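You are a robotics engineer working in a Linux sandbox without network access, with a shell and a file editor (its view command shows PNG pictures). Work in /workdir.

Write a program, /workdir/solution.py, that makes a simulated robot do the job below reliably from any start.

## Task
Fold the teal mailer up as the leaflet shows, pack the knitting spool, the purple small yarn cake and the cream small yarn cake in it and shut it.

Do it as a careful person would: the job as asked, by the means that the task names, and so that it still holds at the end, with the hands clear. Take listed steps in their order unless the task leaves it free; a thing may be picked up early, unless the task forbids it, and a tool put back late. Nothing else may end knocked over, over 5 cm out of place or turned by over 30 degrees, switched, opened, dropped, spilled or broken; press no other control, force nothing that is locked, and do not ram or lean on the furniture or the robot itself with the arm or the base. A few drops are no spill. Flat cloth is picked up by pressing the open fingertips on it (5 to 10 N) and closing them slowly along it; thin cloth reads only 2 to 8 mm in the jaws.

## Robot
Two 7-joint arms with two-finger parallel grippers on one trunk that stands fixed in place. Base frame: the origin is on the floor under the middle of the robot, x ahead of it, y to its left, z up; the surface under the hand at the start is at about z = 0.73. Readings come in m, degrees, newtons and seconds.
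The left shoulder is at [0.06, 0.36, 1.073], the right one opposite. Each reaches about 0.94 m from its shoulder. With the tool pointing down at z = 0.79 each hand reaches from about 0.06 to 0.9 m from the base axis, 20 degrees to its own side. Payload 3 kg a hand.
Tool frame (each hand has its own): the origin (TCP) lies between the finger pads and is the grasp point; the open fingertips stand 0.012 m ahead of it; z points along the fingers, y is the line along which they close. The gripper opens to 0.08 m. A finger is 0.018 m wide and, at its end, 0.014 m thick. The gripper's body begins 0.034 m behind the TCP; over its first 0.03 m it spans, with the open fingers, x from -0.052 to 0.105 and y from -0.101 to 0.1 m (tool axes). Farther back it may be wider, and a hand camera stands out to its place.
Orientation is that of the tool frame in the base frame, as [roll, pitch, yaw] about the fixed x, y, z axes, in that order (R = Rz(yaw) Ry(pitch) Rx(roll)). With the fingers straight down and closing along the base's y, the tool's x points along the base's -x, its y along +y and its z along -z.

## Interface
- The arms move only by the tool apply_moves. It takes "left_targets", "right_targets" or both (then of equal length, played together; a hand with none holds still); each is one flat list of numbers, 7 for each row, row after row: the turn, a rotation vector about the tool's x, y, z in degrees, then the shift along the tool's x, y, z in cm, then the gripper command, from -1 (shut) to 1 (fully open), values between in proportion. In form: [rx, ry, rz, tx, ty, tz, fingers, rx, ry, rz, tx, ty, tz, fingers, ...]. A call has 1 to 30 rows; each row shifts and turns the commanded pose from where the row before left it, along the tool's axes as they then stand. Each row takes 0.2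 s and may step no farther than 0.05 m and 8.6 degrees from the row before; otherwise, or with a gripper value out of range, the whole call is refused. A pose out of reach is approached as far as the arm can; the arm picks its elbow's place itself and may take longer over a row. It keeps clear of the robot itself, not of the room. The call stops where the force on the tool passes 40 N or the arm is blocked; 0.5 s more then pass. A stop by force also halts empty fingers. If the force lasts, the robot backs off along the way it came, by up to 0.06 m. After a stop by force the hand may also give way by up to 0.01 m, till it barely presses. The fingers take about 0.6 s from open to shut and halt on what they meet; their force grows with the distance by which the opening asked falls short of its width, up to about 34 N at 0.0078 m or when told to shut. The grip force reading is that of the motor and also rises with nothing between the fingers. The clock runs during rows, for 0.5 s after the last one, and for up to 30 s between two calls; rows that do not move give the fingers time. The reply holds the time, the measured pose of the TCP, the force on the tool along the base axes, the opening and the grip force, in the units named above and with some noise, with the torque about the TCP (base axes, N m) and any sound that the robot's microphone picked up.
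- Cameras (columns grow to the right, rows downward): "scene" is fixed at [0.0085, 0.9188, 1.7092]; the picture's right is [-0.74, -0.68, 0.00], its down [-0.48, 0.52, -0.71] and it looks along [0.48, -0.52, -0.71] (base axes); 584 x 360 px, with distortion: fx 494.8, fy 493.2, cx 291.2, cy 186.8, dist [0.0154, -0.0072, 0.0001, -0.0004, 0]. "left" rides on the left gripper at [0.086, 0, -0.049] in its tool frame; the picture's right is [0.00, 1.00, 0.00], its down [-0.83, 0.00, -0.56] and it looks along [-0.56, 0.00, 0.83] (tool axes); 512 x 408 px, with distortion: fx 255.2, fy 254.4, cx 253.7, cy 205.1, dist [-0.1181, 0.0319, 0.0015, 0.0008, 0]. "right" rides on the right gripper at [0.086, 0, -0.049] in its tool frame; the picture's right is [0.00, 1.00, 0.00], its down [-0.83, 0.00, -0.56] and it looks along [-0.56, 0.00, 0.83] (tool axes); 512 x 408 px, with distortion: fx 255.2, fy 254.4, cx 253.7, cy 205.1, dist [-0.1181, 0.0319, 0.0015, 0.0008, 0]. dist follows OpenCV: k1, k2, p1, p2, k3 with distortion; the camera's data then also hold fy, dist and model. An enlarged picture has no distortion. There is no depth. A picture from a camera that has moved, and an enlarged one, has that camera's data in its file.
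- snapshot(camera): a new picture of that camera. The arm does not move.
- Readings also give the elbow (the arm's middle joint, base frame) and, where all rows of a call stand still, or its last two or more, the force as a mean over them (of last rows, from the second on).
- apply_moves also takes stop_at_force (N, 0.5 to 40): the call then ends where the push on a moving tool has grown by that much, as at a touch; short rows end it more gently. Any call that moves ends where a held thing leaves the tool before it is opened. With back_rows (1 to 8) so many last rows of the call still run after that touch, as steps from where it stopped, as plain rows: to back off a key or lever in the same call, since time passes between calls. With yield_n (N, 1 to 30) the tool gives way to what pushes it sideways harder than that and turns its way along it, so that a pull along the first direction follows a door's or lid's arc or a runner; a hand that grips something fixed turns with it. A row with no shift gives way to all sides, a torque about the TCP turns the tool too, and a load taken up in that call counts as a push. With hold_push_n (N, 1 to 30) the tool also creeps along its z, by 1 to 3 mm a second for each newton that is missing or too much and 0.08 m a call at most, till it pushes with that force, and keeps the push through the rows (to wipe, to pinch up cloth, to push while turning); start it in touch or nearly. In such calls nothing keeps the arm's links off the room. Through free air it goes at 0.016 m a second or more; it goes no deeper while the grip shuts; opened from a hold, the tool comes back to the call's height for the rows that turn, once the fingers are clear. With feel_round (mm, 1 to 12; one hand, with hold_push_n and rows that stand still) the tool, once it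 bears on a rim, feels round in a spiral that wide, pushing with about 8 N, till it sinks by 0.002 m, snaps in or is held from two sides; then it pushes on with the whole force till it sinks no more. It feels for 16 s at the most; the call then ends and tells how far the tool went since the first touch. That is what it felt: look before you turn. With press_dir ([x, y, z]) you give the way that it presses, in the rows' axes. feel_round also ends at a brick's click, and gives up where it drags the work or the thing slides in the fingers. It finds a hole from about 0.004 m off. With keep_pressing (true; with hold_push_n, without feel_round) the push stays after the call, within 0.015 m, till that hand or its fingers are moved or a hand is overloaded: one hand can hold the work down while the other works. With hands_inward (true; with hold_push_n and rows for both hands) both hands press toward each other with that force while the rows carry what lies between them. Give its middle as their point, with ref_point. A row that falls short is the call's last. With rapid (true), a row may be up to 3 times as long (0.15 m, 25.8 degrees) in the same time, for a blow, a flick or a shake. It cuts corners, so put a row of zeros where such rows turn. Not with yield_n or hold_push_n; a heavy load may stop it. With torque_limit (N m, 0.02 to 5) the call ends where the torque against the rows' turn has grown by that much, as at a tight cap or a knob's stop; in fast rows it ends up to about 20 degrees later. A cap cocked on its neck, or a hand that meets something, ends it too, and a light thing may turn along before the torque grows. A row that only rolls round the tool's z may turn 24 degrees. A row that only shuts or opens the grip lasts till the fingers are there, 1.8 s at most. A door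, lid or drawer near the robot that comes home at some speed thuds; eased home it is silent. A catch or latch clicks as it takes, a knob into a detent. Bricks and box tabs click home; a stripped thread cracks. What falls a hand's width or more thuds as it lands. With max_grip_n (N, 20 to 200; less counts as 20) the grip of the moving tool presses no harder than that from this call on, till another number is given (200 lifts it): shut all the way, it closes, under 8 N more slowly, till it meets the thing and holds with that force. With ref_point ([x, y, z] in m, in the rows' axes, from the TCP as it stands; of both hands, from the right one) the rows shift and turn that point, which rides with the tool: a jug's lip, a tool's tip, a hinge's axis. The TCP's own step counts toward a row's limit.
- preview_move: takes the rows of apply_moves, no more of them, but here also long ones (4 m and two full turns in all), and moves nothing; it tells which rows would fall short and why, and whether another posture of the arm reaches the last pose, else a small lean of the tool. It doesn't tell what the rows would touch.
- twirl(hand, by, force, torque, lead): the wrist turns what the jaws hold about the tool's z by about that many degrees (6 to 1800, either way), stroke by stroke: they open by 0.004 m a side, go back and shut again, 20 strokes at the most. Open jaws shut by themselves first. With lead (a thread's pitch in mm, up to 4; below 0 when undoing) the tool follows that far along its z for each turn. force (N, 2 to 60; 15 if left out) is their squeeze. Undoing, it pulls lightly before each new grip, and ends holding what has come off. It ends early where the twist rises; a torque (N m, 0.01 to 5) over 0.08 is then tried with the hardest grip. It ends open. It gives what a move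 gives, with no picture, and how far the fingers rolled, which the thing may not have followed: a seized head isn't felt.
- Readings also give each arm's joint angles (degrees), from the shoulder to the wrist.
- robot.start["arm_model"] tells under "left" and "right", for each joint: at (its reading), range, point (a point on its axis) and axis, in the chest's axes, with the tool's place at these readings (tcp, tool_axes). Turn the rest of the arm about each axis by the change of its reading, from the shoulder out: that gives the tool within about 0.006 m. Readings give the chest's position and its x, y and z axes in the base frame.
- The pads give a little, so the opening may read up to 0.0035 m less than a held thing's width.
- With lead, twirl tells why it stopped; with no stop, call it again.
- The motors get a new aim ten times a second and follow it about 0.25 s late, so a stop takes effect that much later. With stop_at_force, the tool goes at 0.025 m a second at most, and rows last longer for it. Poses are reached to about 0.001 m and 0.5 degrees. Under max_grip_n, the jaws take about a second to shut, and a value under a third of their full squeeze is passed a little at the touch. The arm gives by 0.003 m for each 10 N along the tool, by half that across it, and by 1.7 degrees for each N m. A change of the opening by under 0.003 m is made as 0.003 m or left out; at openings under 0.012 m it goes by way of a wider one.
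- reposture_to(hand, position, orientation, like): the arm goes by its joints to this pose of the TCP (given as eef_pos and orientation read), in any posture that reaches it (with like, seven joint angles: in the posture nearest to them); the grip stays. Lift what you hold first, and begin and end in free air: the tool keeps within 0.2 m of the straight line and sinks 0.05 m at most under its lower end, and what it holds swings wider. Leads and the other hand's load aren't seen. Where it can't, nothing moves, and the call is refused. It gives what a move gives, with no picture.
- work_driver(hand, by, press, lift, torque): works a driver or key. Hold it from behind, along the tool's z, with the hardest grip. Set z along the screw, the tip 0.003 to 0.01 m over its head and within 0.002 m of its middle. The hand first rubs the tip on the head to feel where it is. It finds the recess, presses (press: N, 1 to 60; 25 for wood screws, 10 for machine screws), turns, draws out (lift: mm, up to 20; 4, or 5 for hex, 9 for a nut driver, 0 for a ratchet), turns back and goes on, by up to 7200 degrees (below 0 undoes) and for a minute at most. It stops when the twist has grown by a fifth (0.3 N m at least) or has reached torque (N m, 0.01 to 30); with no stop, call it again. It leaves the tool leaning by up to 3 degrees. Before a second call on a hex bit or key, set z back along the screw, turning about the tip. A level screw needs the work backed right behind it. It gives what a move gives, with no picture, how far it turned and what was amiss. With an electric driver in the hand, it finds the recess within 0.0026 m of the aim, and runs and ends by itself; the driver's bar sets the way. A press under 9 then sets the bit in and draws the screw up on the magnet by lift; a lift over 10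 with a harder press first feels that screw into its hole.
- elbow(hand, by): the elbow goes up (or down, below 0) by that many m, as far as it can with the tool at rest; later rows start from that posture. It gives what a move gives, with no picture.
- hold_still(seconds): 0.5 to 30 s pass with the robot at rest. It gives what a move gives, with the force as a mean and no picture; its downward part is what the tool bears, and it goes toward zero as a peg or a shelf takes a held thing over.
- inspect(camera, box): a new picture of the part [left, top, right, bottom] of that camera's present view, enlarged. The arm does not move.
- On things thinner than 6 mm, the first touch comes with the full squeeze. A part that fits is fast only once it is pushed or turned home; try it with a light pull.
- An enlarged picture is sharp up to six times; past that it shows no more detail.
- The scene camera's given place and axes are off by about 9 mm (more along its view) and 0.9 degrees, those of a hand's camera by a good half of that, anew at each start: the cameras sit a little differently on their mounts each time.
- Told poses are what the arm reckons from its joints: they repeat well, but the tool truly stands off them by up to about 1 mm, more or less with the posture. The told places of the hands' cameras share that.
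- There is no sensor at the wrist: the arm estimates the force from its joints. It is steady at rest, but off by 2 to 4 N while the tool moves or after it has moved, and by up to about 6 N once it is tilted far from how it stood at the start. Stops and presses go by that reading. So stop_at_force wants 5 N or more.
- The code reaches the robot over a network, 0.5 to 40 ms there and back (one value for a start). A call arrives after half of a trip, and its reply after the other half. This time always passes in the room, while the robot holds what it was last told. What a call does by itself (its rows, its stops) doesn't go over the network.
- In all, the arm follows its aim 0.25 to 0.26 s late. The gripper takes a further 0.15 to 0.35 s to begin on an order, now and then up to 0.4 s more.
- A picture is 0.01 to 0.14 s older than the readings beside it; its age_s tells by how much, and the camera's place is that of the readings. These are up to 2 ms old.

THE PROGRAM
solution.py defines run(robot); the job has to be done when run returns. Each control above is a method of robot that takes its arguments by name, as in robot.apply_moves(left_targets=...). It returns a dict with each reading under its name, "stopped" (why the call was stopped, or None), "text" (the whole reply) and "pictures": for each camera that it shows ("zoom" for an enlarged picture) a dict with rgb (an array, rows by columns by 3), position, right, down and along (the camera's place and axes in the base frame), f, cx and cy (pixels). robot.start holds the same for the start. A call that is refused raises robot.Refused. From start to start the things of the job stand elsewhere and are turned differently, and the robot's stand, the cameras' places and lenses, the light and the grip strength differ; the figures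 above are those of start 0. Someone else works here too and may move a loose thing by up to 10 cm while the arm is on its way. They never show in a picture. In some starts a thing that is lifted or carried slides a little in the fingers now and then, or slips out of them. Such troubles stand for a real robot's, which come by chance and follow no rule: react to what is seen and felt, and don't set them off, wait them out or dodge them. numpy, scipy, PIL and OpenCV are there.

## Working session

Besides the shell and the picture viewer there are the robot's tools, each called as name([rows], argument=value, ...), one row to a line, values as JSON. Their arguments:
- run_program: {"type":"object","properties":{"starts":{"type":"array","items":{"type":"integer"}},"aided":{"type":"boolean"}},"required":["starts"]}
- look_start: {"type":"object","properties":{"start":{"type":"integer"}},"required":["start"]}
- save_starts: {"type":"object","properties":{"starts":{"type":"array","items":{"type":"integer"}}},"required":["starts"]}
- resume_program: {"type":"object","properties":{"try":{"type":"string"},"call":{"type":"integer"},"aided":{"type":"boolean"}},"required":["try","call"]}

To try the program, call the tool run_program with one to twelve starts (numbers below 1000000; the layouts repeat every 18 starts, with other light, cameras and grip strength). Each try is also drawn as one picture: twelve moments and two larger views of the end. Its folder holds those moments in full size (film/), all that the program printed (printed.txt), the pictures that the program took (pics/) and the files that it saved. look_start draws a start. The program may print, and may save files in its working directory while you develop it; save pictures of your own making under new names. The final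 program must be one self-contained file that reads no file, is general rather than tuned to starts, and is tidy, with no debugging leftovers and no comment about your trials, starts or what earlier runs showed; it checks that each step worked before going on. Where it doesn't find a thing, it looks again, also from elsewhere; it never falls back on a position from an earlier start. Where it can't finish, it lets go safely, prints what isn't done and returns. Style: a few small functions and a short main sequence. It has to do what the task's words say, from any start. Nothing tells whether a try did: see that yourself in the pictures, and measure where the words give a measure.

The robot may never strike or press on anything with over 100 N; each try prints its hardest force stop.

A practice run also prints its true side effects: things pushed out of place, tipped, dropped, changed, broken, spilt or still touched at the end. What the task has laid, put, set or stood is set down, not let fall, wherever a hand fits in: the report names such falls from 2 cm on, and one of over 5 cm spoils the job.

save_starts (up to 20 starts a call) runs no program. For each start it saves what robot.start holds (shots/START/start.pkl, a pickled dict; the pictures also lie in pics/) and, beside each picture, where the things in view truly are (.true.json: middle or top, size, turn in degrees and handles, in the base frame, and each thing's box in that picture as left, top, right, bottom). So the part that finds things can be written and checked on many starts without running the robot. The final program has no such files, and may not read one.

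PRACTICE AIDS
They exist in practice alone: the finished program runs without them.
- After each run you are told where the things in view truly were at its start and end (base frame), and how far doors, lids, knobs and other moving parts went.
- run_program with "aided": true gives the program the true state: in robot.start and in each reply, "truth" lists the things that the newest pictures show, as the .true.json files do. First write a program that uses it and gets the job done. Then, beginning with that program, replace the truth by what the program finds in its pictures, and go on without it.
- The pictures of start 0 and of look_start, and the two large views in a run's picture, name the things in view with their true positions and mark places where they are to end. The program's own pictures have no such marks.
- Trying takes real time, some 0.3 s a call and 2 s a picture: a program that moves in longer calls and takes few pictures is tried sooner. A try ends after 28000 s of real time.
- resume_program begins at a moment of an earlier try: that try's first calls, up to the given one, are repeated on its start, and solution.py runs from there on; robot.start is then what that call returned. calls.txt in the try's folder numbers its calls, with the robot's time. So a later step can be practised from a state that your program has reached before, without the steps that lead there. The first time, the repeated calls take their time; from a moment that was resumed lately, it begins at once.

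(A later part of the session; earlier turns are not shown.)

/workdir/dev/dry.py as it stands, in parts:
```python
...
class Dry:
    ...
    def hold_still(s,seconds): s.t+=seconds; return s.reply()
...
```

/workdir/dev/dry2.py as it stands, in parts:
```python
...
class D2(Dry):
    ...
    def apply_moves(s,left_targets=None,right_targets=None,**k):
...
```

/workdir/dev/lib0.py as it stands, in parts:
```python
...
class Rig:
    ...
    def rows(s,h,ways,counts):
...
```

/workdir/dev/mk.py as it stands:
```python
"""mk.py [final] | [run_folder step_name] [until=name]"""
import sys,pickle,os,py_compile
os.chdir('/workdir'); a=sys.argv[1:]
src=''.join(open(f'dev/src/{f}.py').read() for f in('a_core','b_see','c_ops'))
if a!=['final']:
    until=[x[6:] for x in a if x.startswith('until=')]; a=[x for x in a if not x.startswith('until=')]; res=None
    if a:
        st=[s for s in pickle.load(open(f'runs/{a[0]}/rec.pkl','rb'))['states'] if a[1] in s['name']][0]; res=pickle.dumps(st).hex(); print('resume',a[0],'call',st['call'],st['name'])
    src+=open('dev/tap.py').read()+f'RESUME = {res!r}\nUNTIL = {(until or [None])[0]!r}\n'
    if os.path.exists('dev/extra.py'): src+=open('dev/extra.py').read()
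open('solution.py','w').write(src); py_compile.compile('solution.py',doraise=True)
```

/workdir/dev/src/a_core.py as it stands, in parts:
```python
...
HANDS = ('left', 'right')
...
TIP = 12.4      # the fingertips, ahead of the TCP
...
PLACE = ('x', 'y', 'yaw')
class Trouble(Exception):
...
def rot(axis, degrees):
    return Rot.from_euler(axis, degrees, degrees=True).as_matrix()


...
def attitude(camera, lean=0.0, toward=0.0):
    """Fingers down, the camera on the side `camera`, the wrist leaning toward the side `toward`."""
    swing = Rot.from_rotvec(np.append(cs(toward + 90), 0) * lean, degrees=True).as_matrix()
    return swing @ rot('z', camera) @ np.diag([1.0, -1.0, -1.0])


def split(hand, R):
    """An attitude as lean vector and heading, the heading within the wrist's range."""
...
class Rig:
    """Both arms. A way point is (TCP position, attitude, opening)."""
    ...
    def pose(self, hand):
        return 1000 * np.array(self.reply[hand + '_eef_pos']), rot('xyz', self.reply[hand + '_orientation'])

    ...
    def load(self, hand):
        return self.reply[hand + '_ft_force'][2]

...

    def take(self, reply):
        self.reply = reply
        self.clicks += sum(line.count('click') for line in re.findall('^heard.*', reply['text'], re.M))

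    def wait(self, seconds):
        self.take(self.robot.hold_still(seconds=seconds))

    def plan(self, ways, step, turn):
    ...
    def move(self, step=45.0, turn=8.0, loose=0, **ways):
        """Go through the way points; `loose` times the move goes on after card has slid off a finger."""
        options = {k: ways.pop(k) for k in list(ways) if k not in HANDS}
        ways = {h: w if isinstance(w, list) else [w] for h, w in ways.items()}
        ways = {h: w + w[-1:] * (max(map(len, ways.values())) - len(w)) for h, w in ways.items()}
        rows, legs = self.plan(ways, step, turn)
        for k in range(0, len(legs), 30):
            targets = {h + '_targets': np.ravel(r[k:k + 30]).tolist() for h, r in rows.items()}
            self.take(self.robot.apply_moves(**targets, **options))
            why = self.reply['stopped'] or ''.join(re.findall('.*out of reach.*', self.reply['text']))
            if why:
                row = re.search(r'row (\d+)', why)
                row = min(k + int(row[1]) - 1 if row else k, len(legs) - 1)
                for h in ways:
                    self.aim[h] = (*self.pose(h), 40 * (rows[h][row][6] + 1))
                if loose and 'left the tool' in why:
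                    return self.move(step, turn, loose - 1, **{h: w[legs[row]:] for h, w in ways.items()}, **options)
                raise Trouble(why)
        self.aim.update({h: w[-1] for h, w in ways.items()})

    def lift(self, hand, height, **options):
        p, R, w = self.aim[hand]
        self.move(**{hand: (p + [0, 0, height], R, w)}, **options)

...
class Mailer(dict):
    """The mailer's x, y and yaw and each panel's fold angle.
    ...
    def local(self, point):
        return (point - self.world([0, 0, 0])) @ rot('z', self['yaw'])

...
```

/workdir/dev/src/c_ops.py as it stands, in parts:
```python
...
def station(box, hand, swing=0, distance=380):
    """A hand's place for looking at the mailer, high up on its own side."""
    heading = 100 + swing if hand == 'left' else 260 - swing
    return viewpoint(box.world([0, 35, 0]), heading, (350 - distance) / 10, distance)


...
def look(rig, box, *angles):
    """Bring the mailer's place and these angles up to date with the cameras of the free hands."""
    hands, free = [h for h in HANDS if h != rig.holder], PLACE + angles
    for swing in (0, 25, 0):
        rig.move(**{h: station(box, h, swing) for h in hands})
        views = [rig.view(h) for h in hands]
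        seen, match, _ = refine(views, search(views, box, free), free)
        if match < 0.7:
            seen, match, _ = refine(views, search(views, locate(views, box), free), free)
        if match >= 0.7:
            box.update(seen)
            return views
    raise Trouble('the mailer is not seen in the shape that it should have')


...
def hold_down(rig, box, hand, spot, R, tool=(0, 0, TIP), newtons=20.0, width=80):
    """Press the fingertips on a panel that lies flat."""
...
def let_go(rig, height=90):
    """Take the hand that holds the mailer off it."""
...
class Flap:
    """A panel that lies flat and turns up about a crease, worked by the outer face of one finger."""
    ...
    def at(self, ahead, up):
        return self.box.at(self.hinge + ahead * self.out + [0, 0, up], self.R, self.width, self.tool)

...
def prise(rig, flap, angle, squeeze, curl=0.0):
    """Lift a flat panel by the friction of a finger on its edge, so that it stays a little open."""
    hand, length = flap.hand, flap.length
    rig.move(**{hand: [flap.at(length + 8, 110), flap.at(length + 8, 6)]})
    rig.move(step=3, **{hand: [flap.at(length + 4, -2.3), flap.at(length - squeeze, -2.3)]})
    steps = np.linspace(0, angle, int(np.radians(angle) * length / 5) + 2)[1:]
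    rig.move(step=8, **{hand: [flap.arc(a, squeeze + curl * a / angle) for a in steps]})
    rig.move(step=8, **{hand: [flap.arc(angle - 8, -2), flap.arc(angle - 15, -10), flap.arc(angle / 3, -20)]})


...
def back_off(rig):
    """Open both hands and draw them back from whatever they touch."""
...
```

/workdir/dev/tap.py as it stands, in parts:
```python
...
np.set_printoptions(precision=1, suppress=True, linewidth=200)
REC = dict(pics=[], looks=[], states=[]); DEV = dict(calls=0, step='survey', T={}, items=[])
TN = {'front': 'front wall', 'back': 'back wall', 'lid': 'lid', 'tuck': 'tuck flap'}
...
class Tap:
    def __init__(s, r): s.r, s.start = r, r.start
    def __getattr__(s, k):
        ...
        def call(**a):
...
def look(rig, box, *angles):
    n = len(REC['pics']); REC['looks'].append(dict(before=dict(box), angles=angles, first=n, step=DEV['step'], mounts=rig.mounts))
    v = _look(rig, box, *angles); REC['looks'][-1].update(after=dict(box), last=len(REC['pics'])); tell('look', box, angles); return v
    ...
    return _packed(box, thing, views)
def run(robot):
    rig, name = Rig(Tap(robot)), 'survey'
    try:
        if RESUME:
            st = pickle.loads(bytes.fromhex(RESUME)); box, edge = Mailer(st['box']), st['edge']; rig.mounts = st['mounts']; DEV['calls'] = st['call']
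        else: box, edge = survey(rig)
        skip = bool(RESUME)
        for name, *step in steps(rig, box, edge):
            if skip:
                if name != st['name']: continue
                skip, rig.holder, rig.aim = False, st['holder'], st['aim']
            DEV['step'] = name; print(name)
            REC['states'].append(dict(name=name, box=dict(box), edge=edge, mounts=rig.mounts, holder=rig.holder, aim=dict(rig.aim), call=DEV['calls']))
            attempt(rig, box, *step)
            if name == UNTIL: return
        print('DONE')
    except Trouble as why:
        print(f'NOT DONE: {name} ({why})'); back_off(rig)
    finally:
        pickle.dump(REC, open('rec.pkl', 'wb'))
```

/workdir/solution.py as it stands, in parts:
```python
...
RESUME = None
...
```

View /workdir/runs/047_start0/film.png

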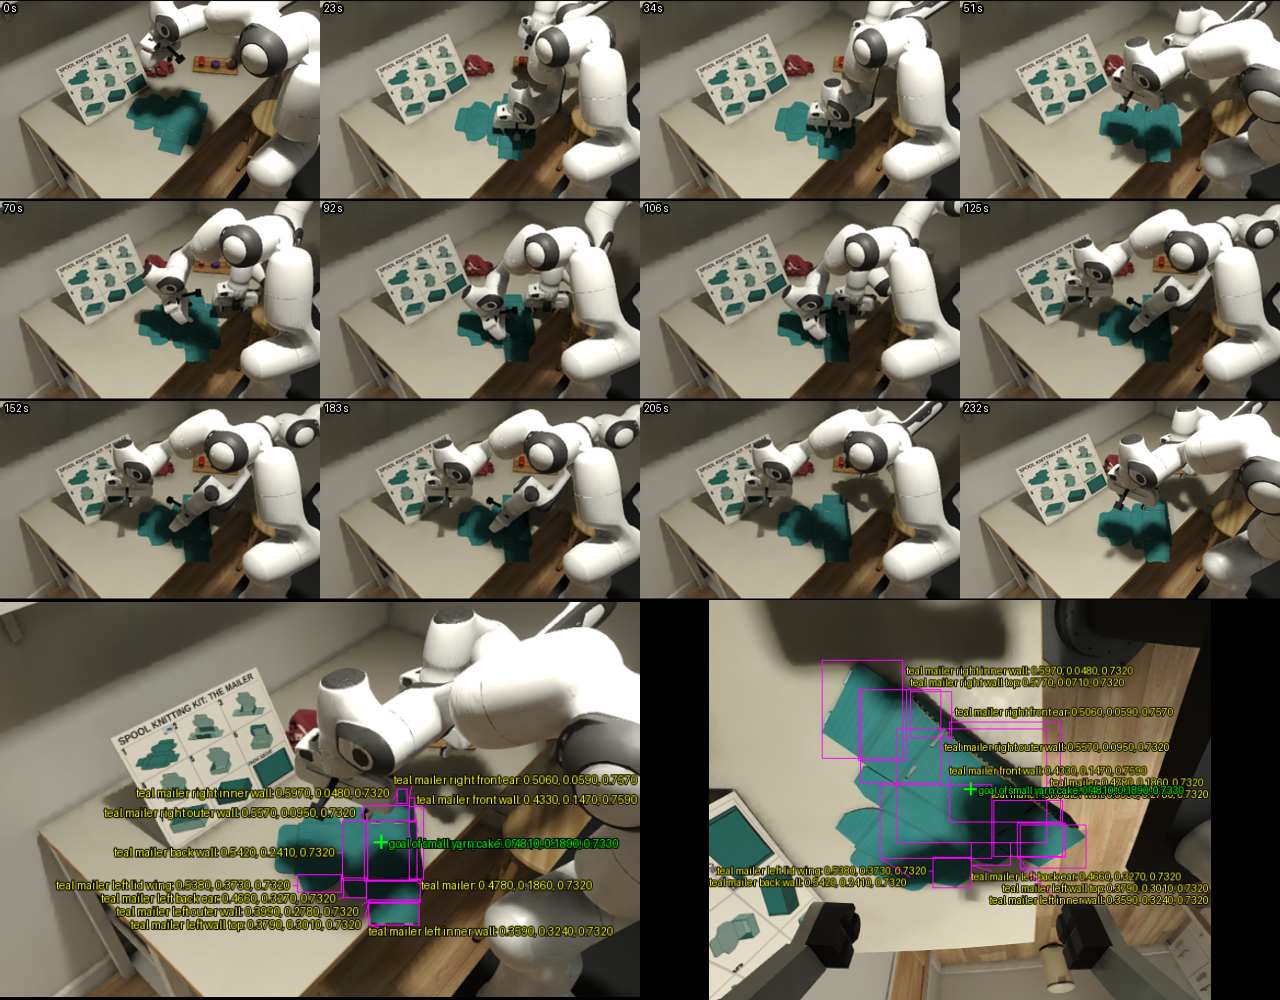

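```bash
cd /workdir; python - <<'E'
p='dev/tap.py'; s=open(p).read()
s=s.replace("REC = dict(pics=[], looks=[], states=[])","REC = dict(pics=[], looks=[], states=[], calls=[])")
s=s.replace("def run(robot):","""_move = Rig.move
def move(rig, *a, **k):
    import sys
    f = sys._getframe(1)
    while f.f_code.co_name in ('lift', 'jaws', 'move', 'go'): f = f.f_back
    try: return _move(rig, *a, **k)
    finally:
        REC['calls'].append(dict(call=DEV['calls'], t=DEV.get('clock'), by=f.f_code.co_name, hands=[h for h in HANDS if h in k], box=dict(DEV.get('box') or {}), aim=dict(rig.aim),
                                 reply={k: v for k, v in rig.reply.items() if k.startswith(HANDS)}))
Rig.move = move
def run(robot):""")
s=s.replace("        skip = bool(RESUME)\n","        skip = bool(RESUME); DEV['box'] = box\n")
open(p,'w').write(s)
E
cat > dev/calls.py <<'E'
import sys,pickle
for f in('a_core',): exec(open(f'/workdir/dev/src/{f}.py').read())
np.set_printoptions(precision=1, suppress=True, linewidth=200)
import glob
R=pickle.load(open(glob.glob(f'/workdir/runs/{sys.argv[1]}*/rec.pkl')[0],'rb')); a,b=int(sys.argv[2]),int(sys.argv[3]); both=len(sys.argv)>4 and sys.argv[4]
for c in R['calls']:
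    if a<=c['call']<=b and c['box']:
        B=Mailer(c['box']); M=rot('z',B['yaw']); r=c['reply']; out=f"{c['call']} {c['by'][:9]}"
        for h in (HANDS if both=='b' else c['hands']):
            p=1000*np.array(r[h+'_eef_pos']); Q=rot('xyz',r[h+'_orientation'])
            out+=f" |{h[0]} tip{B.local(p+TIP*Q[:,2])} e{(p-c['aim'][h][0])@M} F{np.array(r[h+'_ft_force'])@M} w{1000*r[h+'_gripper_width']:.1f}"
            if both=='j': out+=f" {np.round(r[h+'_joint angles']).astype(int)}"
        print(re.sub(r'\[ +','[',re.sub(' +',' ',out)))
E
cat > dev/extra.py <<'E'
_attempt=attempt
def attempt(rig, box, action, expected, check=None):
    try: action(); box.update({name: value for name, (value, _) in expected.items()})
    except Trouble as e: back_off(rig)
    look(rig, box, *(n for n in expected if n not in PLACE))
E
python dev/mk.py 047_start0 "lid's crease" "until=the lid's crease"
```

```text
resume 047_start0 call 78 the lid's crease
```

resume_program(try="047_start0", call=78, aided=true)

```text
start 0: the program ran to its end; ended at 145 s after 17 calls; force stops 1, the hardest at 40 N; side effects: none; picture: runs/048_start0/film.png
truly, at the start (base frame, m): teal mailer middle [0.548, 0.198, 0.731], turned -66.0 degrees; knitting spool middle [0.736, -0.217, 0.751], turned 124.0 degrees; teal mailer inside top [0.552, 0.2, 0.733], turned -66.0 degrees; small yarn cake middle [0.661, -0.253, 0.753], turned -56.0 degrees; small yarn cake middle [0.604, -0.321, 0.753], turned -16.0 degrees; wooden tray middle [0.668, -0.263, 0.737], turned 124.0 degrees; teal mailer back wall middle [0.625, 0.233, 0.731], turned to -0.0 degrees (shut 90.0, open 0.0); teal mailer lid middle [0.7, 0.266, 0.731], turned to -0.0 degrees (shut 90.0, open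 0.0); teal mailer left back ear middle [0.577, 0.337, 0.731], turned to 0.0 degrees (shut 90.0, open 0.0); teal mailer left lid wing middle [0.66, 0.36, 0.731], turned to 0.0 degrees (shut 90.0, open 0.0); teal mailer left outer wall middle [0.499, 0.309, 0.731], turned to -0.0 degrees (shut 90.0, open 0.0); teal mailer right back ear middle [0.67, 0.127, 0.731], turned to 0.0 degrees (shut 90.0, open 0.0); teal mailer right lid wing middle [0.743, 0.173, 0.731], turned to 0.0 degrees (shut 90.0, open 0.0); teal mailer left wall top middle [0.486, 0.337, 0.731], turned to 0.0 degrees (shut 90.0, open 0.0); teal mailer tuck flap middle [0.772, 0.298, 0.731], turned to -0.0 degrees (shut 90.0, open 0.0); teal mailer right outer wall middle [0.597, 0.088, 0.731], turned to -0.0 degrees (shut 90.0, open 0.0)
truly, at the end (base frame, m): teal mailer middle [0.478, 0.185, 0.732], turned -49.0 degrees; knitting spool middle [0.736, -0.217, 0.751], turned 124.0 degrees; teal mailer inside top [0.481, 0.187, 0.733], turned -49.0 degrees; small yarn cake middle [0.661, -0.253, 0.753], turned -56.0 degrees; small yarn cake middle [0.604, -0.321, 0.753], turned -16.0 degrees; teal mailer right front ear middle [0.506, 0.057, 0.757], turned to -5.4 degrees (shut 90.0, open 0.0); teal mailer front wall middle [0.433, 0.146, 0.759], turned to 83.3 degrees (shut 90.0, open 0.0); teal mailer left back ear middle [0.466, 0.325, 0.732], turned to 0.0 degrees (shut 90.0, open 0.0); teal mailer right outer wall middle [0.557, 0.093, 0.732], turned to 0.1 degrees (shut 90.0, open 0.0); teal mailer left lid wing middle [0.539, 0.371, 0.732], turned to 0.0 degrees (shut 90.0, open 0.0); teal mailer right wall top middle [0.577, 0.069, 0.732], turned to 0.0 degrees (shut 90.0, open 0.0);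 teal mailer right inner wall middle [0.596, 0.046, 0.732], turned to -0.0 degrees (shut 90.0, open 0.0); teal mailer left outer wall middle [0.399, 0.276, 0.732], turned to 0.1 degrees (shut 90.0, open 0.0); teal mailer left wall top middle [0.379, 0.3, 0.732], turned to -0.0 degrees (shut 90.0, open 0.0); teal mailer back wall middle [0.542, 0.239, 0.731], turned to -0.0 degrees (shut 90.0, open 0.0); teal mailer left inner wall middle [0.359, 0.323, 0.732], turned to -0.0 degrees (shut 90.0, open 0.0)
truly, parts that move: teal mailer back wall turns from 90 (shut) to 0 (open) degrees: -0 at the start, -0 to 0.1 on the way, -0 at the end; teal mailer lid turns from 90 (shut) to 0 (open) degrees: -0 at the start, -0 to -0 on the way, 0 at the end; teal mailer left back ear turns from 90 (shut) to 0 (open) degrees: 0 at the start, 0 to 0 on the way, 0 at the end; teal mailer left lid wing turns from 90 (shut) to 0 (open) degrees: 0 at the start, 0 to 0 on the way, 0 at the end; teal mailer left outer wall turns from 90 (shut) to 0 (open) degrees: -0 at the start, -0 to 0.7 on the way, 0.1 at the end; teal mailer right back ear turns from 90 (shut) to 0 (open) degrees: 0 at the start, 0 to 0 on the way, 0 at the end; teal mailer right lid wing turns from 90 (shut) to 0 (open) degrees: 0 at the start, 0 to 0 on the way, 0 at the end; teal mailer left wall top turns from 90 (shut) to 0 (open) degrees: 0 at the start, 0 to 0 on the way, -0 at the end
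the lid's crease
  look c95 t145 q0.89 at 478,184,-49.4 err [ 0.3 -0.6] 0.1 lid=-0/nan
```

```bash
cd /workdir; python dev/calls.py 048 78 95 b
```

```text
79 prise_lid |l tip[-9. 292.7 157.8] e[1.1 1.3 6.5] F[-0.3 -0.7 -0.6] w0.0 |r tip[89.6 -75.9 245.7] e[0.3 0.3 -1.3] F[1.1 0.8 -0.5] w79.9
80 hold_down |l tip[-8.6 292.5 158.2] e[1.4 1.1 6.9] F[-1.6 0.2 -1.1] w0.0 |r tip[18.2 88.2 18.5] e[-0.3 0.4 -1.8] F[0.2 -0.1 -0.2] w44.0
81 hold_down |l tip[-8.6 292.7 158.1] e[1.4 1.2 6.8] F[-1.6 0.2 -1.1] w0.0 |r tip[18.1 87.9 10.5] e[-0.3 0. -1.8] F[-0.1 -0.2 -0.6] w44.0
82 hold_down |l tip[-8.7 292.5 158.3] e[1.3 1.1 7. ] F[-1.7 0.3 -1.1] w0.0 |r tip[17.9 88.7 7.6] e[-0.5 0.9 4.3] F[0.2 -2.1 9.4] w44.0
83 press |l tip[-8.7 292.4 158.6] e[1.3 0.9 7.3] F[-1.6 0.3 -1.2] w0.0 |r tip[17.9 88.7 7.5] e[-0.5 0.9 7.1] F[1. -4.8 14.8] w44.0
84 press |l tip[-8.7 292.4 158.6] e[1.3 0.9 7.3] F[-1.6 0.2 -1.1] w0.0 |r tip[17.9 88.8 7.5] e[-0.5 0.9 8.4] F[1.4 -5.9 16.6] w44.0
85 press |l tip[-8.8 292.3 158.7] e[1.2 0.9 7.4] F[-1.6 0.3 -1.2] w0.0 |r tip[17.9 88.8 7.4] e[-0.5 0.9 9.1] F[1.7 -6.5 18.1] w44.0
86 prise |l tip[-8. 292.8 14.5] e[2. 0.8 7.2] F[-0.6 0.4 -0.5] w0.0 |r tip[17.9 88.8 7.4] e[-0.5 0.9 9.1] F[1.5 -6.7 18.5] w44.0
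87 prise |l tip[-8.5 278.7 7.2] e[1.5 0.2 8.2] F[-0.4 4.2 -0.1] w0.0 |r tip[17.9 88.8 7.4] e[-0.5 0.9 9.1] F[1.6 -6.4 18.2] w44.0
88 prise |l tip[-8.7 235.4 112.8] e[1.4 0.8 7.9] F[-1. 0.6 -0.1] w0.0 |r tip[17.8 88.8 7.4] e[-0.6 0.9 9.1] F[1.6 -6. 18.2] w44.0
89 prise |l tip[-8.3 299.2 53.2] e[1.7 0.7 8. ] F[-0.7 -2.8 0.4] w0.0 |r tip[17.9 88.9 7.4] e[-0.5 1. 9.1] F[1.5 -6.2 18.1] w44.0
90 let_go |l tip[-8.3 299.1 52.5] e[1.7 0.6 7.3] F[-1. -1. 0.9] w0.0 |r tip[17.9 88.9 7.5] e[-0.5 1. 5.7] F[0.5 -3.6 11.6] w44.0
91 let_go |l tip[-8.3 299.3 52.3] e[1.8 0.8 7.1] F[-1. -1.1 0.9] w0.0 |r tip[18.6 87.9 9.8] e[0.1 0.1 -2. ] F[0.8 0.6 0.1] w44.0
92 let_go |l tip[-8.3 299.4 52.3] e[1.7 0.8 7.1] F[-0.5 -0.4 -0.4] w0.0 |r tip[17.6 88. 100.4] e[-0.9 0.1 -1.4] F[-0.2 0.2 -0.9] w44.0
93 look |l tip[-120.4 108.5 254.1] e[0.1 2.4 7.1] F[-1.7 1.7 0.5] w79.9 |r tip[88.6 -72.3 245.5] e[-0.3 0.8 -1.5] F[1.2 0.3 -0.2] w78.0
```

```bash
cd /workdir; cat > dev/extra.py <<'E'
def front_wall(rig, box):
    hold_down(rig, box, 'left', (-30, 35), attitude(-90, 40, 90), (-8, 0, TIP))
    flap = Flap(box, 'right', (38, -56.5), -90, 54.5, 0, 80); length=54.5
    rig.move(right=[flap.at(length + 8, 110), flap.at(length + 8, 6)])
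    try:
        for a in (4,2,0,-2,-4,-5.5,-6.5): rig.move(step=3, right=flap.at(length + a, -2.3))
    except Trouble: print(rig.reply['text'])
    rig.move(step=3, right=flap.at(length + 8, -2.3)); rig.lift('right',100); let_go(rig)
    rig.move(**{h: station(box, h) for h in HANDS})
    for h in HANDS:
        p,R,w=rig.aim[h]; p=p+[0,0,5]; t=rig.reply['clock']
        rig.take(rig.robot.reposture_to(hand=h, position=(p/1000).tolist(), orientation=Rot.from_matrix(R).as_euler('xyz',degrees=True).tolist(), like=list(rig.reply[h+'_joint angles'])))
        print(h, rig.reply['clock']-t, rig.pose(h)[0]-p, rig.reply['text'][:200].split('\n')[0]); rig.aim[h]=(p,R,w)
        for d in (20,-20,-20,20): rig.lift(h,d)
def attempt(rig, box, action, expected, check=None): action()
E
python dev/mk.py 047_start0 "front wall" "until=the front wall"
```

```text
resume 047_start0 call 44 the front wall
```

resume_program(try="047_start0", call=44)

```text
start 0: the program ran to its end; ended at 84 s after 28 calls; force stops 0; side effects: none; picture: runs/049_start0/film.png
truly, at the start (base frame, m): teal mailer middle [0.548, 0.198, 0.731], turned -66.0 degrees; knitting spool middle [0.736, -0.217, 0.751], turned 124.0 degrees; teal mailer inside top [0.552, 0.2, 0.733], turned -66.0 degrees; small yarn cake middle [0.661, -0.253, 0.753], turned -56.0 degrees; small yarn cake middle [0.604, -0.321, 0.753], turned -16.0 degrees; wooden tray middle [0.668, -0.263, 0.737], turned 124.0 degrees; teal mailer back wall middle [0.625, 0.233, 0.731], turned to -0.0 degrees (shut 90.0, open 0.0); teal mailer lid middle [0.7, 0.266, 0.731], turned to -0.0 degrees (shut 90.0, open 0.0); teal mailer left back ear middle [0.577, 0.337, 0.731], turned to 0.0 degrees (shut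 90.0, open 0.0); teal mailer left lid wing middle [0.66, 0.36, 0.731], turned to 0.0 degrees (shut 90.0, open 0.0); teal mailer left outer wall middle [0.499, 0.309, 0.731], turned to -0.0 degrees (shut 90.0, open 0.0); teal mailer right back ear middle [0.67, 0.127, 0.731], turned to 0.0 degrees (shut 90.0, open 0.0); teal mailer right lid wing middle [0.743, 0.173, 0.731], turned to 0.0 degrees (shut 90.0, open 0.0); teal mailer left wall top middle [0.486, 0.337, 0.731], turned to 0.0 degrees (shut 90.0, open 0.0); teal mailer tuck flap middle [0.772, 0.298, 0.731], turned to -0.0 degrees (shut 90.0, open 0.0); teal mailer right outer wall middle [0.597, 0.088, 0.731], turned to -0.0 degrees (shut 90.0, open 0.0)
truly, at the end (base frame, m): teal mailer middle [0.473, 0.18, 0.732], turned -50.0 degrees; knitting spool middle [0.736, -0.217, 0.751], turned 124.0 degrees; teal mailer inside top [0.476, 0.183, 0.733], turned -50.0 degrees; teal mailer left back ear middle [0.464, 0.322, 0.732], turned to 0.0 degrees (shut 90.0, open 0.0); teal mailer right front ear middle [0.483, 0.039, 0.732], turned to 0.0 degrees (shut 90.0, open 0.0); teal mailer left lid wing middle [0.537, 0.366, 0.732], turned to 0.0 degrees (shut 90.0, open 0.0); teal mailer right outer wall middle [0.551, 0.087, 0.732], turned to 0.1 degrees (shut 90.0, open 0.0); teal mailer front wall middle [0.409, 0.127, 0.732], turned to 0.1 degrees (shut 90.0, open 0.0); teal mailer right wall top middle [0.57, 0.064, 0.732], turned to 0.0 degrees (shut 90.0, open 0.0); teal mailer left outer wall middle [0.396, 0.274, 0.732], turned to 0.0 degrees (shut 90.0, open 0.0); teal mailer left wall top middle [0.376, 0.297, 0.732], turned to -0.0 degrees (shut 90.0, open 0.0); teal mailer right inner wall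 middle [0.59, 0.04, 0.732], turned to -0.0 degrees (shut 90.0, open 0.0); teal mailer left inner wall middle [0.357, 0.321, 0.732], turned to 0.0 degrees (shut 90.0, open 0.0); teal mailer back wall middle [0.538, 0.234, 0.732], turned to 0.0 degrees (shut 90.0, open 0.0); teal mailer lid middle [0.601, 0.287, 0.732], turned to -0.0 degrees (shut 90.0, open 0.0); teal mailer right back ear middle [0.61, 0.145, 0.732], turned to 0.0 degrees (shut 90.0, open 0.0)
truly, parts that move: teal mailer back wall turns from 90 (shut) to 0 (open) degrees: -0 at the start, -0 to -0 on the way, 0 at the end; teal mailer lid turns from 90 (shut) to 0 (open) degrees: -0 at the start, -0 to -0 on the way, -0 at the end; teal mailer left back ear turns from 90 (shut) to 0 (open) degrees: 0 at the start, 0 to 0 on the way, 0 at the end; teal mailer left lid wing turns from 90 (shut) to 0 (open) degrees: 0 at the start, 0 to 0 on the way, 0 at the end; teal mailer left outer wall turns from 90 (shut) to 0 (open) degrees: -0 at the start, -0 to -0 on the way, 0 at the end; teal mailer right back ear turns from 90 (shut) to 0 (open) degrees: 0 at the start, 0 to 0 on the way, 0 at the end; teal mailer right lid wing turns from 90 (shut) to 0 (open) degrees: 0 at the start, 0 to 0 on the way, 0 at the end; teal mailer left wall top turns from 90 (shut) to 0 (open) degrees: 0 at the start, 0 to 0 on the way, -0 at the end
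the front wall
left 0.7999999999999972 [-0.5 -0.  -0.5] clock: 77.0
right 0.7999999999999972 [ 0.1 -0.1  0.6] clock: 80.6
```

```bash
cd /workdir; python dev/calls.py 049 44 95 b
```

```text
45 hold_down |l tip[-29.5 28.9 22. ] e[0.5 0. 0.9] F[-0.1 -0. 1.9] w79.9 |r tip[89.3 -77.8 247.1] e[0.9 -0.5 0.1] F[0.6 0.9 0.1] w79.9
46 hold_down |l tip[-29.9 28.2 13.5] e[0.2 -0.7 0.4] F[-1.9 0.5 1.3] w79.9 |r tip[89.3 -77.7 247.1] e[0.9 -0.4 0.1] F[0.7 1. 0. ] w79.9
47 hold_down |l tip[-30.1 28.3 8.5] e[-0.1 -0.5 4.4] F[-3.8 -1.6 9.7] w79.9 |r tip[89.3 -77.8 247.2] e[0.9 -0.5 0.2] F[0.7 1. 0.1] w79.9
48 press |l tip[-30. 28.4 8.3] e[-0. -0.5 7.5] F[-6.7 -4.3 22.6] w79.9 |r tip[89.2 -78. 247.5] e[0.8 -0.7 0.5] F[0.8 1.1 0. ] w79.9
49 front_wal |l tip[-30. 28.4 8.3] e[-0. -0.5 7.5] F[-6.7 -4.3 23.5] w79.9 |r tip[39. -174. 7.7] e[1. -1. 0.4] F[-0.9 0.1 0.3] w79.9
50 front_wal |l tip[-30. 28.4 8.3] e[-0. -0.5 7.5] F[-6.5 -4.1 22.7] w79.9 |r tip[39.4 -169.4 -0.5] e[1.4 -0.4 0.5] F[1.3 1.7 2. ] w79.9
51 front_wal |l tip[-30. 28.4 8.3] e[-0. -0.5 7.5] F[-6.7 -4. 22.6] w79.9 |r tip[39.1 -168.1 -0.2] e[1.1 -1.1 0.8] F[2.2 -0.4 3.5] w79.7
52 front_wal |l tip[-30. 28.5 8.3] e[0.1 -0.4 7.5] F[-6.7 -4.2 22.7] w79.9 |r tip[38.8 -165.5 -0.3] e[0.8 -0.6 0.7] F[1. -0.3 3.2] w79.8
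53 front_wal |l tip[-30. 28.5 8.3] e[0.1 -0.4 7.5] F[-6.5 -4. 22.3] w79.9 |r tip[39. -165.2 -0.2] e[1. -2.2 0.8] F[-0.3 -3.8 4.2] w79.2
54 front_wal |l tip[-29.3 29.5 8.4] e[0.7 0.6 7.6] F[-5.3 -2.1 22. ] w79.9 |r tip[39.3 -163.5 -0.2] e[1.3 -2.6 0.8] F[0.3 -6.4 4.9] w79.0
55 front_wal |l tip[-29.2 29.6 8.3] e[0.8 0.7 7.5] F[-5.1 -1.9 21.9] w79.9 |r tip[39.2 -163.2 -0.2] e[1.2 -3.8 0.8] F[1.1 -7.6 5. ] w78.7
56 front_wal |l tip[-29.2 29.6 8.3] e[0.8 0.7 7.5] F[-5. -1.7 21.6] w79.9 |r tip[39.2 -162.9 -0.2] e[1.2 -4.4 0.8] F[1.5 -10.2 5.8] w78.4
57 front_wal |l tip[-29.2 29.7 8.3] e[0.8 0.8 7.5] F[-5.2 -2.1 22.1] w79.9 |r tip[39.2 -173. -0.4] e[1.2 -0.1 0.6] F[1.7 3.6 2.9] w79.9
58 front_wal |l tip[-29.2 29.7 8.3] e[0.8 0.8 7.5] F[-7.1 -1.3 23. ] w79.9 |r tip[38.8 -173.7 98.7] e[0.8 -0.8 -0.3] F[0.2 0.9 -0.3] w79.9
59 let_go |l tip[-29.1 29.7 8.4] e[0.9 0.8 4.1] F[-4.2 1.2 10.5] w79.9 |r tip[38.9 -173.9 98.8] e[0.9 -1. -0.2] F[-0. 0.9 -0.1] w79.9
60 let_go |l tip[-29.4 28.7 14.5] e[0.6 -0.2 0.2] F[-1.7 0.4 0.1] w79.9 |r tip[38.9 -173.8 98.7] e[0.9 -0.8 -0.3] F[0. 1.1 -0.2] w79.9
61 let_go |l tip[-29.4 28.5 105.6] e[0.6 -0.4 1.3] F[-0.9 0.1 0. ] w79.9 |r tip[38.7 -173.8 98.7] e[0.7 -0.8 -0.3] F[0.7 1.2 0.7] w79.9
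62 front_wal |l tip[-120.7 103.8 247.3] e[1. -0.3 0.3] F[-0.8 -0.2 -0.6] w79.9 |r tip[92.3 -72.2 246.4] e[1.6 -0.7 -0.6] F[0.9 1.7 0.2] w79.9
64 front_wal |l tip[-121.7 104.1 272.1] e[-0.1 -0. 0.1] F[-0.4 1.5 1.2] w79.9 |r tip[92.2 -72.2 246.3] e[1.5 -0.7 -0.7] F[1.2 1.3 -0.2] w79.9
65 front_wal |l tip[-121.7 104. 252.3] e[-0.1 -0.2 0.3] F[-2.2 -0.1 0.7] w79.9 |r tip[91.8 -72.5 246.4] e[1.2 -0.9 -0.6] F[0.7 1.1 -1. ] w79.9
66 front_wal |l tip[-121.8 104.2 232.2] e[-0.2 0.1 0.2] F[-1.5 1.1 -0.3] w79.9 |r tip[91.8 -72.5 246.4] e[1.2 -0.9 -0.6] F[0.9 0.6 -0.4] w79.9
67 front_wal |l tip[-121.4 104.2 252.1] e[0.3 0.1 0.1] F[0.3 2.1 -1.2] w79.9 |r tip[92.2 -72.2 246.3] e[1.5 -0.7 -0.7] F[0. 1.4 -0.4] w79.9
69 front_wal |l tip[-121.5 104.4 251.8] e[0.1 0.2 -0.2] F[-0.2 1.2 0.3] w79.9 |r tip[90.9 -71.7 271.9] e[0.2 -0.1 -0.1] F[1. 1.9 -0.3] w79.9
70 front_wal |l tip[-121.6 104. 252. ] e[0.1 -0.1 0. ] F[-3.3 1.4 -0.1] w79.9 |r tip[90.7 -71.9 252.5] e[-0. -0.3 0.5] F[-0.1 -0. 0.6] w79.9
71 front_wal |l tip[-121.6 104.1 252. ] e[-0. -0.1 0. ] F[-3.8 1.3 0.6] w79.9 |r tip[90.7 -71.5 232.3] e[-0. 0. 0.3] F[-0. 1.2 0.1] w79.9
72 front_wal |l tip[-121.5 104.4 251.8] e[0.1 0.2 -0.2] F[-2.2 0.4 -0.8] w79.9 |r tip[90.6 -71.5 252.5] e[-0.1 0.1 0.5] F[1.5 -0.6 -0.3] w79.9
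```

```bash
cd /workdir; rm dev/extra.py; python - <<'E'
p='dev/src/a_core.py'; s=open(p).read()
s=s.replace('''    def take(self, reply):
        self.reply = reply
        self.clicks += sum(line.count('click') for line in re.findall('^heard.*', reply['text'], re.M))

    def wait(self, seconds):
        self.take(self.robot.hold_still(seconds=seconds))
''','''    def call(self, control, **arguments):
        try:
            self.reply = getattr(self.robot, control)(**arguments)
        except self.robot.Refused as why:
            raise Trouble(why)
        self.clicks += sum(line.count('click') for line in re.findall('^heard.*', self.reply['text'], re.M))

    def wait(self, seconds):
        self.call('hold_still', seconds=seconds)

    def go(self, **ways):
        """Move through free air and end on the exact poses: rows are relative, so their errors add up."""
        self.move(**ways)
        for hand in ways:
            p, R, _ = self.aim[hand]
            self.call('reposture_to', hand=hand, position=(p / 1000).tolist(), like=list(self.reply[hand + '_joint angles']),
                      orientation=Rot.from_matrix(R).as_euler('xyz', degrees=True).tolist())
''')
s=s.replace("self.take(self.robot.apply_moves(**targets, **options))","self.call('apply_moves', **targets, **options)")
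s=s.replace('''                for h in ways:
                    self.aim[h] = (*self.pose(h), 40 * (rows[h][row][6] + 1))
''','''                for h in HANDS:
                    if h in ways or h in why:
                        self.aim[h] = (*self.pose(h), 40 * (rows[h][row][6] + 1) if h in ways else self.aim[h][2])
''')
open(p,'w').write(s)
p='dev/src/c_ops.py'; s=open(p).read()
s=s.replace("        rig.move(**{h: station(box, h, swing) for h in hands})","        rig.go(**{h: station(box, h, swing) for h in hands})")
s=s.replace("    rig.move(step=3, **{hand: [flap.at(length + 4, -2.3), flap.at(length - squeeze, -2.3)]})","    rig.move(step=3, **{hand: flap.at(length + 3, -2.3)})\n    rig.move(step=1.5, **{hand: flap.at(length - squeeze, -2.3)})")
open(p,'w').write(s)
p='dev/tap.py'; s=open(p).read()
s=s.replace("s.r, s.start = r, r.start","s.r, s.start, s.Refused = r, r.start, r.Refused")
open(p,'w').write(s)
E
python dev/mk.py 047_start0 "front wall"
```

```text
resume 047_start0 call 44 the front wall
```

resume_program(try="047_start0", call=44, aided=true)

```text
start 0: the program ran to its end; ended at 300 s after 157 calls; force stops 4, the hardest at 43 N; side effects: none; picture: runs/050_start0/film.png
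truly, at the start (base frame, m): teal mailer middle [0.548, 0.198, 0.731], turned -66.0 degrees; knitting spool middle [0.736, -0.217, 0.751], turned 124.0 degrees; teal mailer inside top [0.552, 0.2, 0.733], turned -66.0 degrees; small yarn cake middle [0.661, -0.253, 0.753], turned -56.0 degrees; small yarn cake middle [0.604, -0.321, 0.753], turned -16.0 degrees; wooden tray middle [0.668, -0.263, 0.737], turned 124.0 degrees; teal mailer back wall middle [0.625, 0.233, 0.731], turned to -0.0 degrees (shut 90.0, open 0.0); teal mailer lid middle [0.7, 0.266, 0.731], turned to -0.0 degrees (shut 90.0, open 0.0); teal mailer left back ear middle [0.577, 0.337, 0.731], turned to 0.0 degrees (shut 90.0, open 0.0); teal mailer left lid wing middle [0.66, 0.36, 0.731], turned to 0.0 degrees (shut 90.0, open 0.0); teal mailer left outer wall middle [0.499, 0.309, 0.731], turned to -0.0 degrees (shut 90.0, open 0.0); teal mailer right back ear middle [0.67, 0.127, 0.731], turned to 0.0 degrees (shut 90.0, open 0.0); teal mailer right lid wing middle [0.743, 0.173, 0.731], turned to 0.0 degrees (shut 90.0, open 0.0); teal mailer left wall top middle [0.486, 0.337, 0.731], turned to 0.0 degrees (shut 90.0, open 0.0); teal mailer tuck flap middle [0.772, 0.298, 0.731], turned to -0.0 degrees (shut 90.0, open 0.0); teal mailer right outer wall middle [0.597, 0.088, 0.731], turned to -0.0 degrees (shut 90.0, open 0.0)
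truly, at the end (base frame, m): teal mailer middle [0.38, 0.091, 0.731], turned -37.0 degrees; knitting spool middle [0.736, -0.217, 0.751], turned 124.0 degrees; teal mailer inside top [0.382, 0.094, 0.733], turned -37.0 degrees; small yarn cake middle [0.661, -0.253, 0.753], turned -56.0 degrees; small yarn cake middle [0.604, -0.321, 0.753], turned -16.0 degrees; teal mailer tuck flap middle [0.452, 0.188, 0.907], turned to -20.3 degrees (shut 90.0, open 0.0); teal mailer left lid wing middle [0.352, 0.224, 0.837], turned to 0.0 degrees (shut 90.0, open 0.0); teal mailer lid middle [0.433, 0.163, 0.836], turned to -0.3 degrees (shut 90.0, open 0.0); teal mailer right lid wing middle [0.515, 0.102, 0.838], turned to 0.0 degrees (shut 90.0, open 0.0); teal mailer front wall middle [0.343, 0.041, 0.758], turned to 78.7 degrees (shut 90.0, open 0.0); teal mailer right front ear middle [0.434, -0.029, 0.757], turned to -4.9 degrees (shut 90.0, open 0.0); teal mailer left back ear middle [0.326, 0.211, 0.757], turned to 0.6 degrees (shut 90.0, open 0.0); teal mailer back wall middle [0.419, 0.143, 0.758], turned to 72.6 degrees (shut 90.0, open 0.0); teal mailer right back ear middle [0.51, 0.074, 0.757], turned to 0.3 degrees (shut 90.0, open 0.0); teal mailer right outer wall middle [0.477, 0.018, 0.732], turned to -0.0 degrees (shut 90.0, open 0.0); teal mailer right wall top middle [0.502, 0.0, 0.732], turned to -0.2 degrees (shut 90.0, open 0.0)
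truly, parts that move: teal mailer back wall turns from 90 (shut) to 0 (open) degrees: -0 at the start, -0 to 130.3 on the way, 72.6 at the end; teal mailer lid turns from 90 (shut) to 0 (open) degrees: -0 at the start, -23.7 to 64.6 on the way, -0.3 at the end; teal mailer left back ear turns from 90 (shut) to 0 (open) degrees: 0 at the start, 0 to 0.6 on the way, 0.6 at the end; teal mailer left lid wing turns from 90 (shut) to 0 (open) degrees: 0 at the start, 0 to 0 on the way, 0 at the end; teal mailer left outer wall turns from 90 (shut) to 0 (open) degrees: -0 at the start, -0.2 to 0.7 on the way, -0.2 at the end; teal mailer right back ear turns from 90 (shut) to 0 (open) degrees: 0 at the start, 0 to 1.3 on the way, 0.3 at the end; teal mailer right lid wing turns from 90 (shut) to 0 (open) degrees: 0 at the start, 0 to 0 on the way, 0 at the end; teal mailer left wall top turns from 90 (shut) to 0 (open) degrees: 0 at the start, 0 to 0 on the way, -0 at the end
the front wall
    ! 52 stopped in row 2 (left hand): the force on the tool passed its limit at 40 N (the readings are from after the 
  look c62 t76 q0.95 at 476,183,-50.0 err [ 0.1 -0.1] 0.3 front=2/1
    ! 70 stopped in row 2 (left hand): the force on the tool passed its limit at 40 N (the readings are from after the 
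  look c80 t101 q0.97 at 479,185,-49.7 err [ 0.8 -0.2] -0.3 front=2/1
    ! 87 stopped in row 7 (left hand): the force on the tool passed its limit at 40 N (the readings are from after the 
  look c97 t125 q0.97 at 482,187,-49.6 err [ 0.  -0.6] -0.1 front=1/1
  look c118 t167 q0.91 at 483,188,-49.1 err [-0.5 -0.5] 0.3 front=83/83
the lid's crease
  look c138 t200 q0.90 at 484,188,-49.0 err [-0.6  0. ] -0.4 lid=14/14
raising the lid
  look c152 t222 q0.87 at 484,189,-48.6 err [-0.6  0.2] 0.1 back=22/22 lid=19/20
  look c160 t236 q0.88 at 484,189,-48.5 err [-0.8  0.3] 0.1 back=26/26 lid=21/21
the back wall
    ! 162 stopped in row 15 (left hand): the force on the tool passed its limit at 43 N (the readings are from after the
  look c172 t255 q0.81 at 397,123,-38.1 err [ 0.5 -0.5] 0.0 back=16/16 lid=41/44 tuck=0/-14
    low match 0.68
    low match 0.68
    low match 0.66
    low match 0.66
    low match 0.69
    low match 0.69
NOT DONE: the back wall (the mailer is not seen in the shape that it should have)
```

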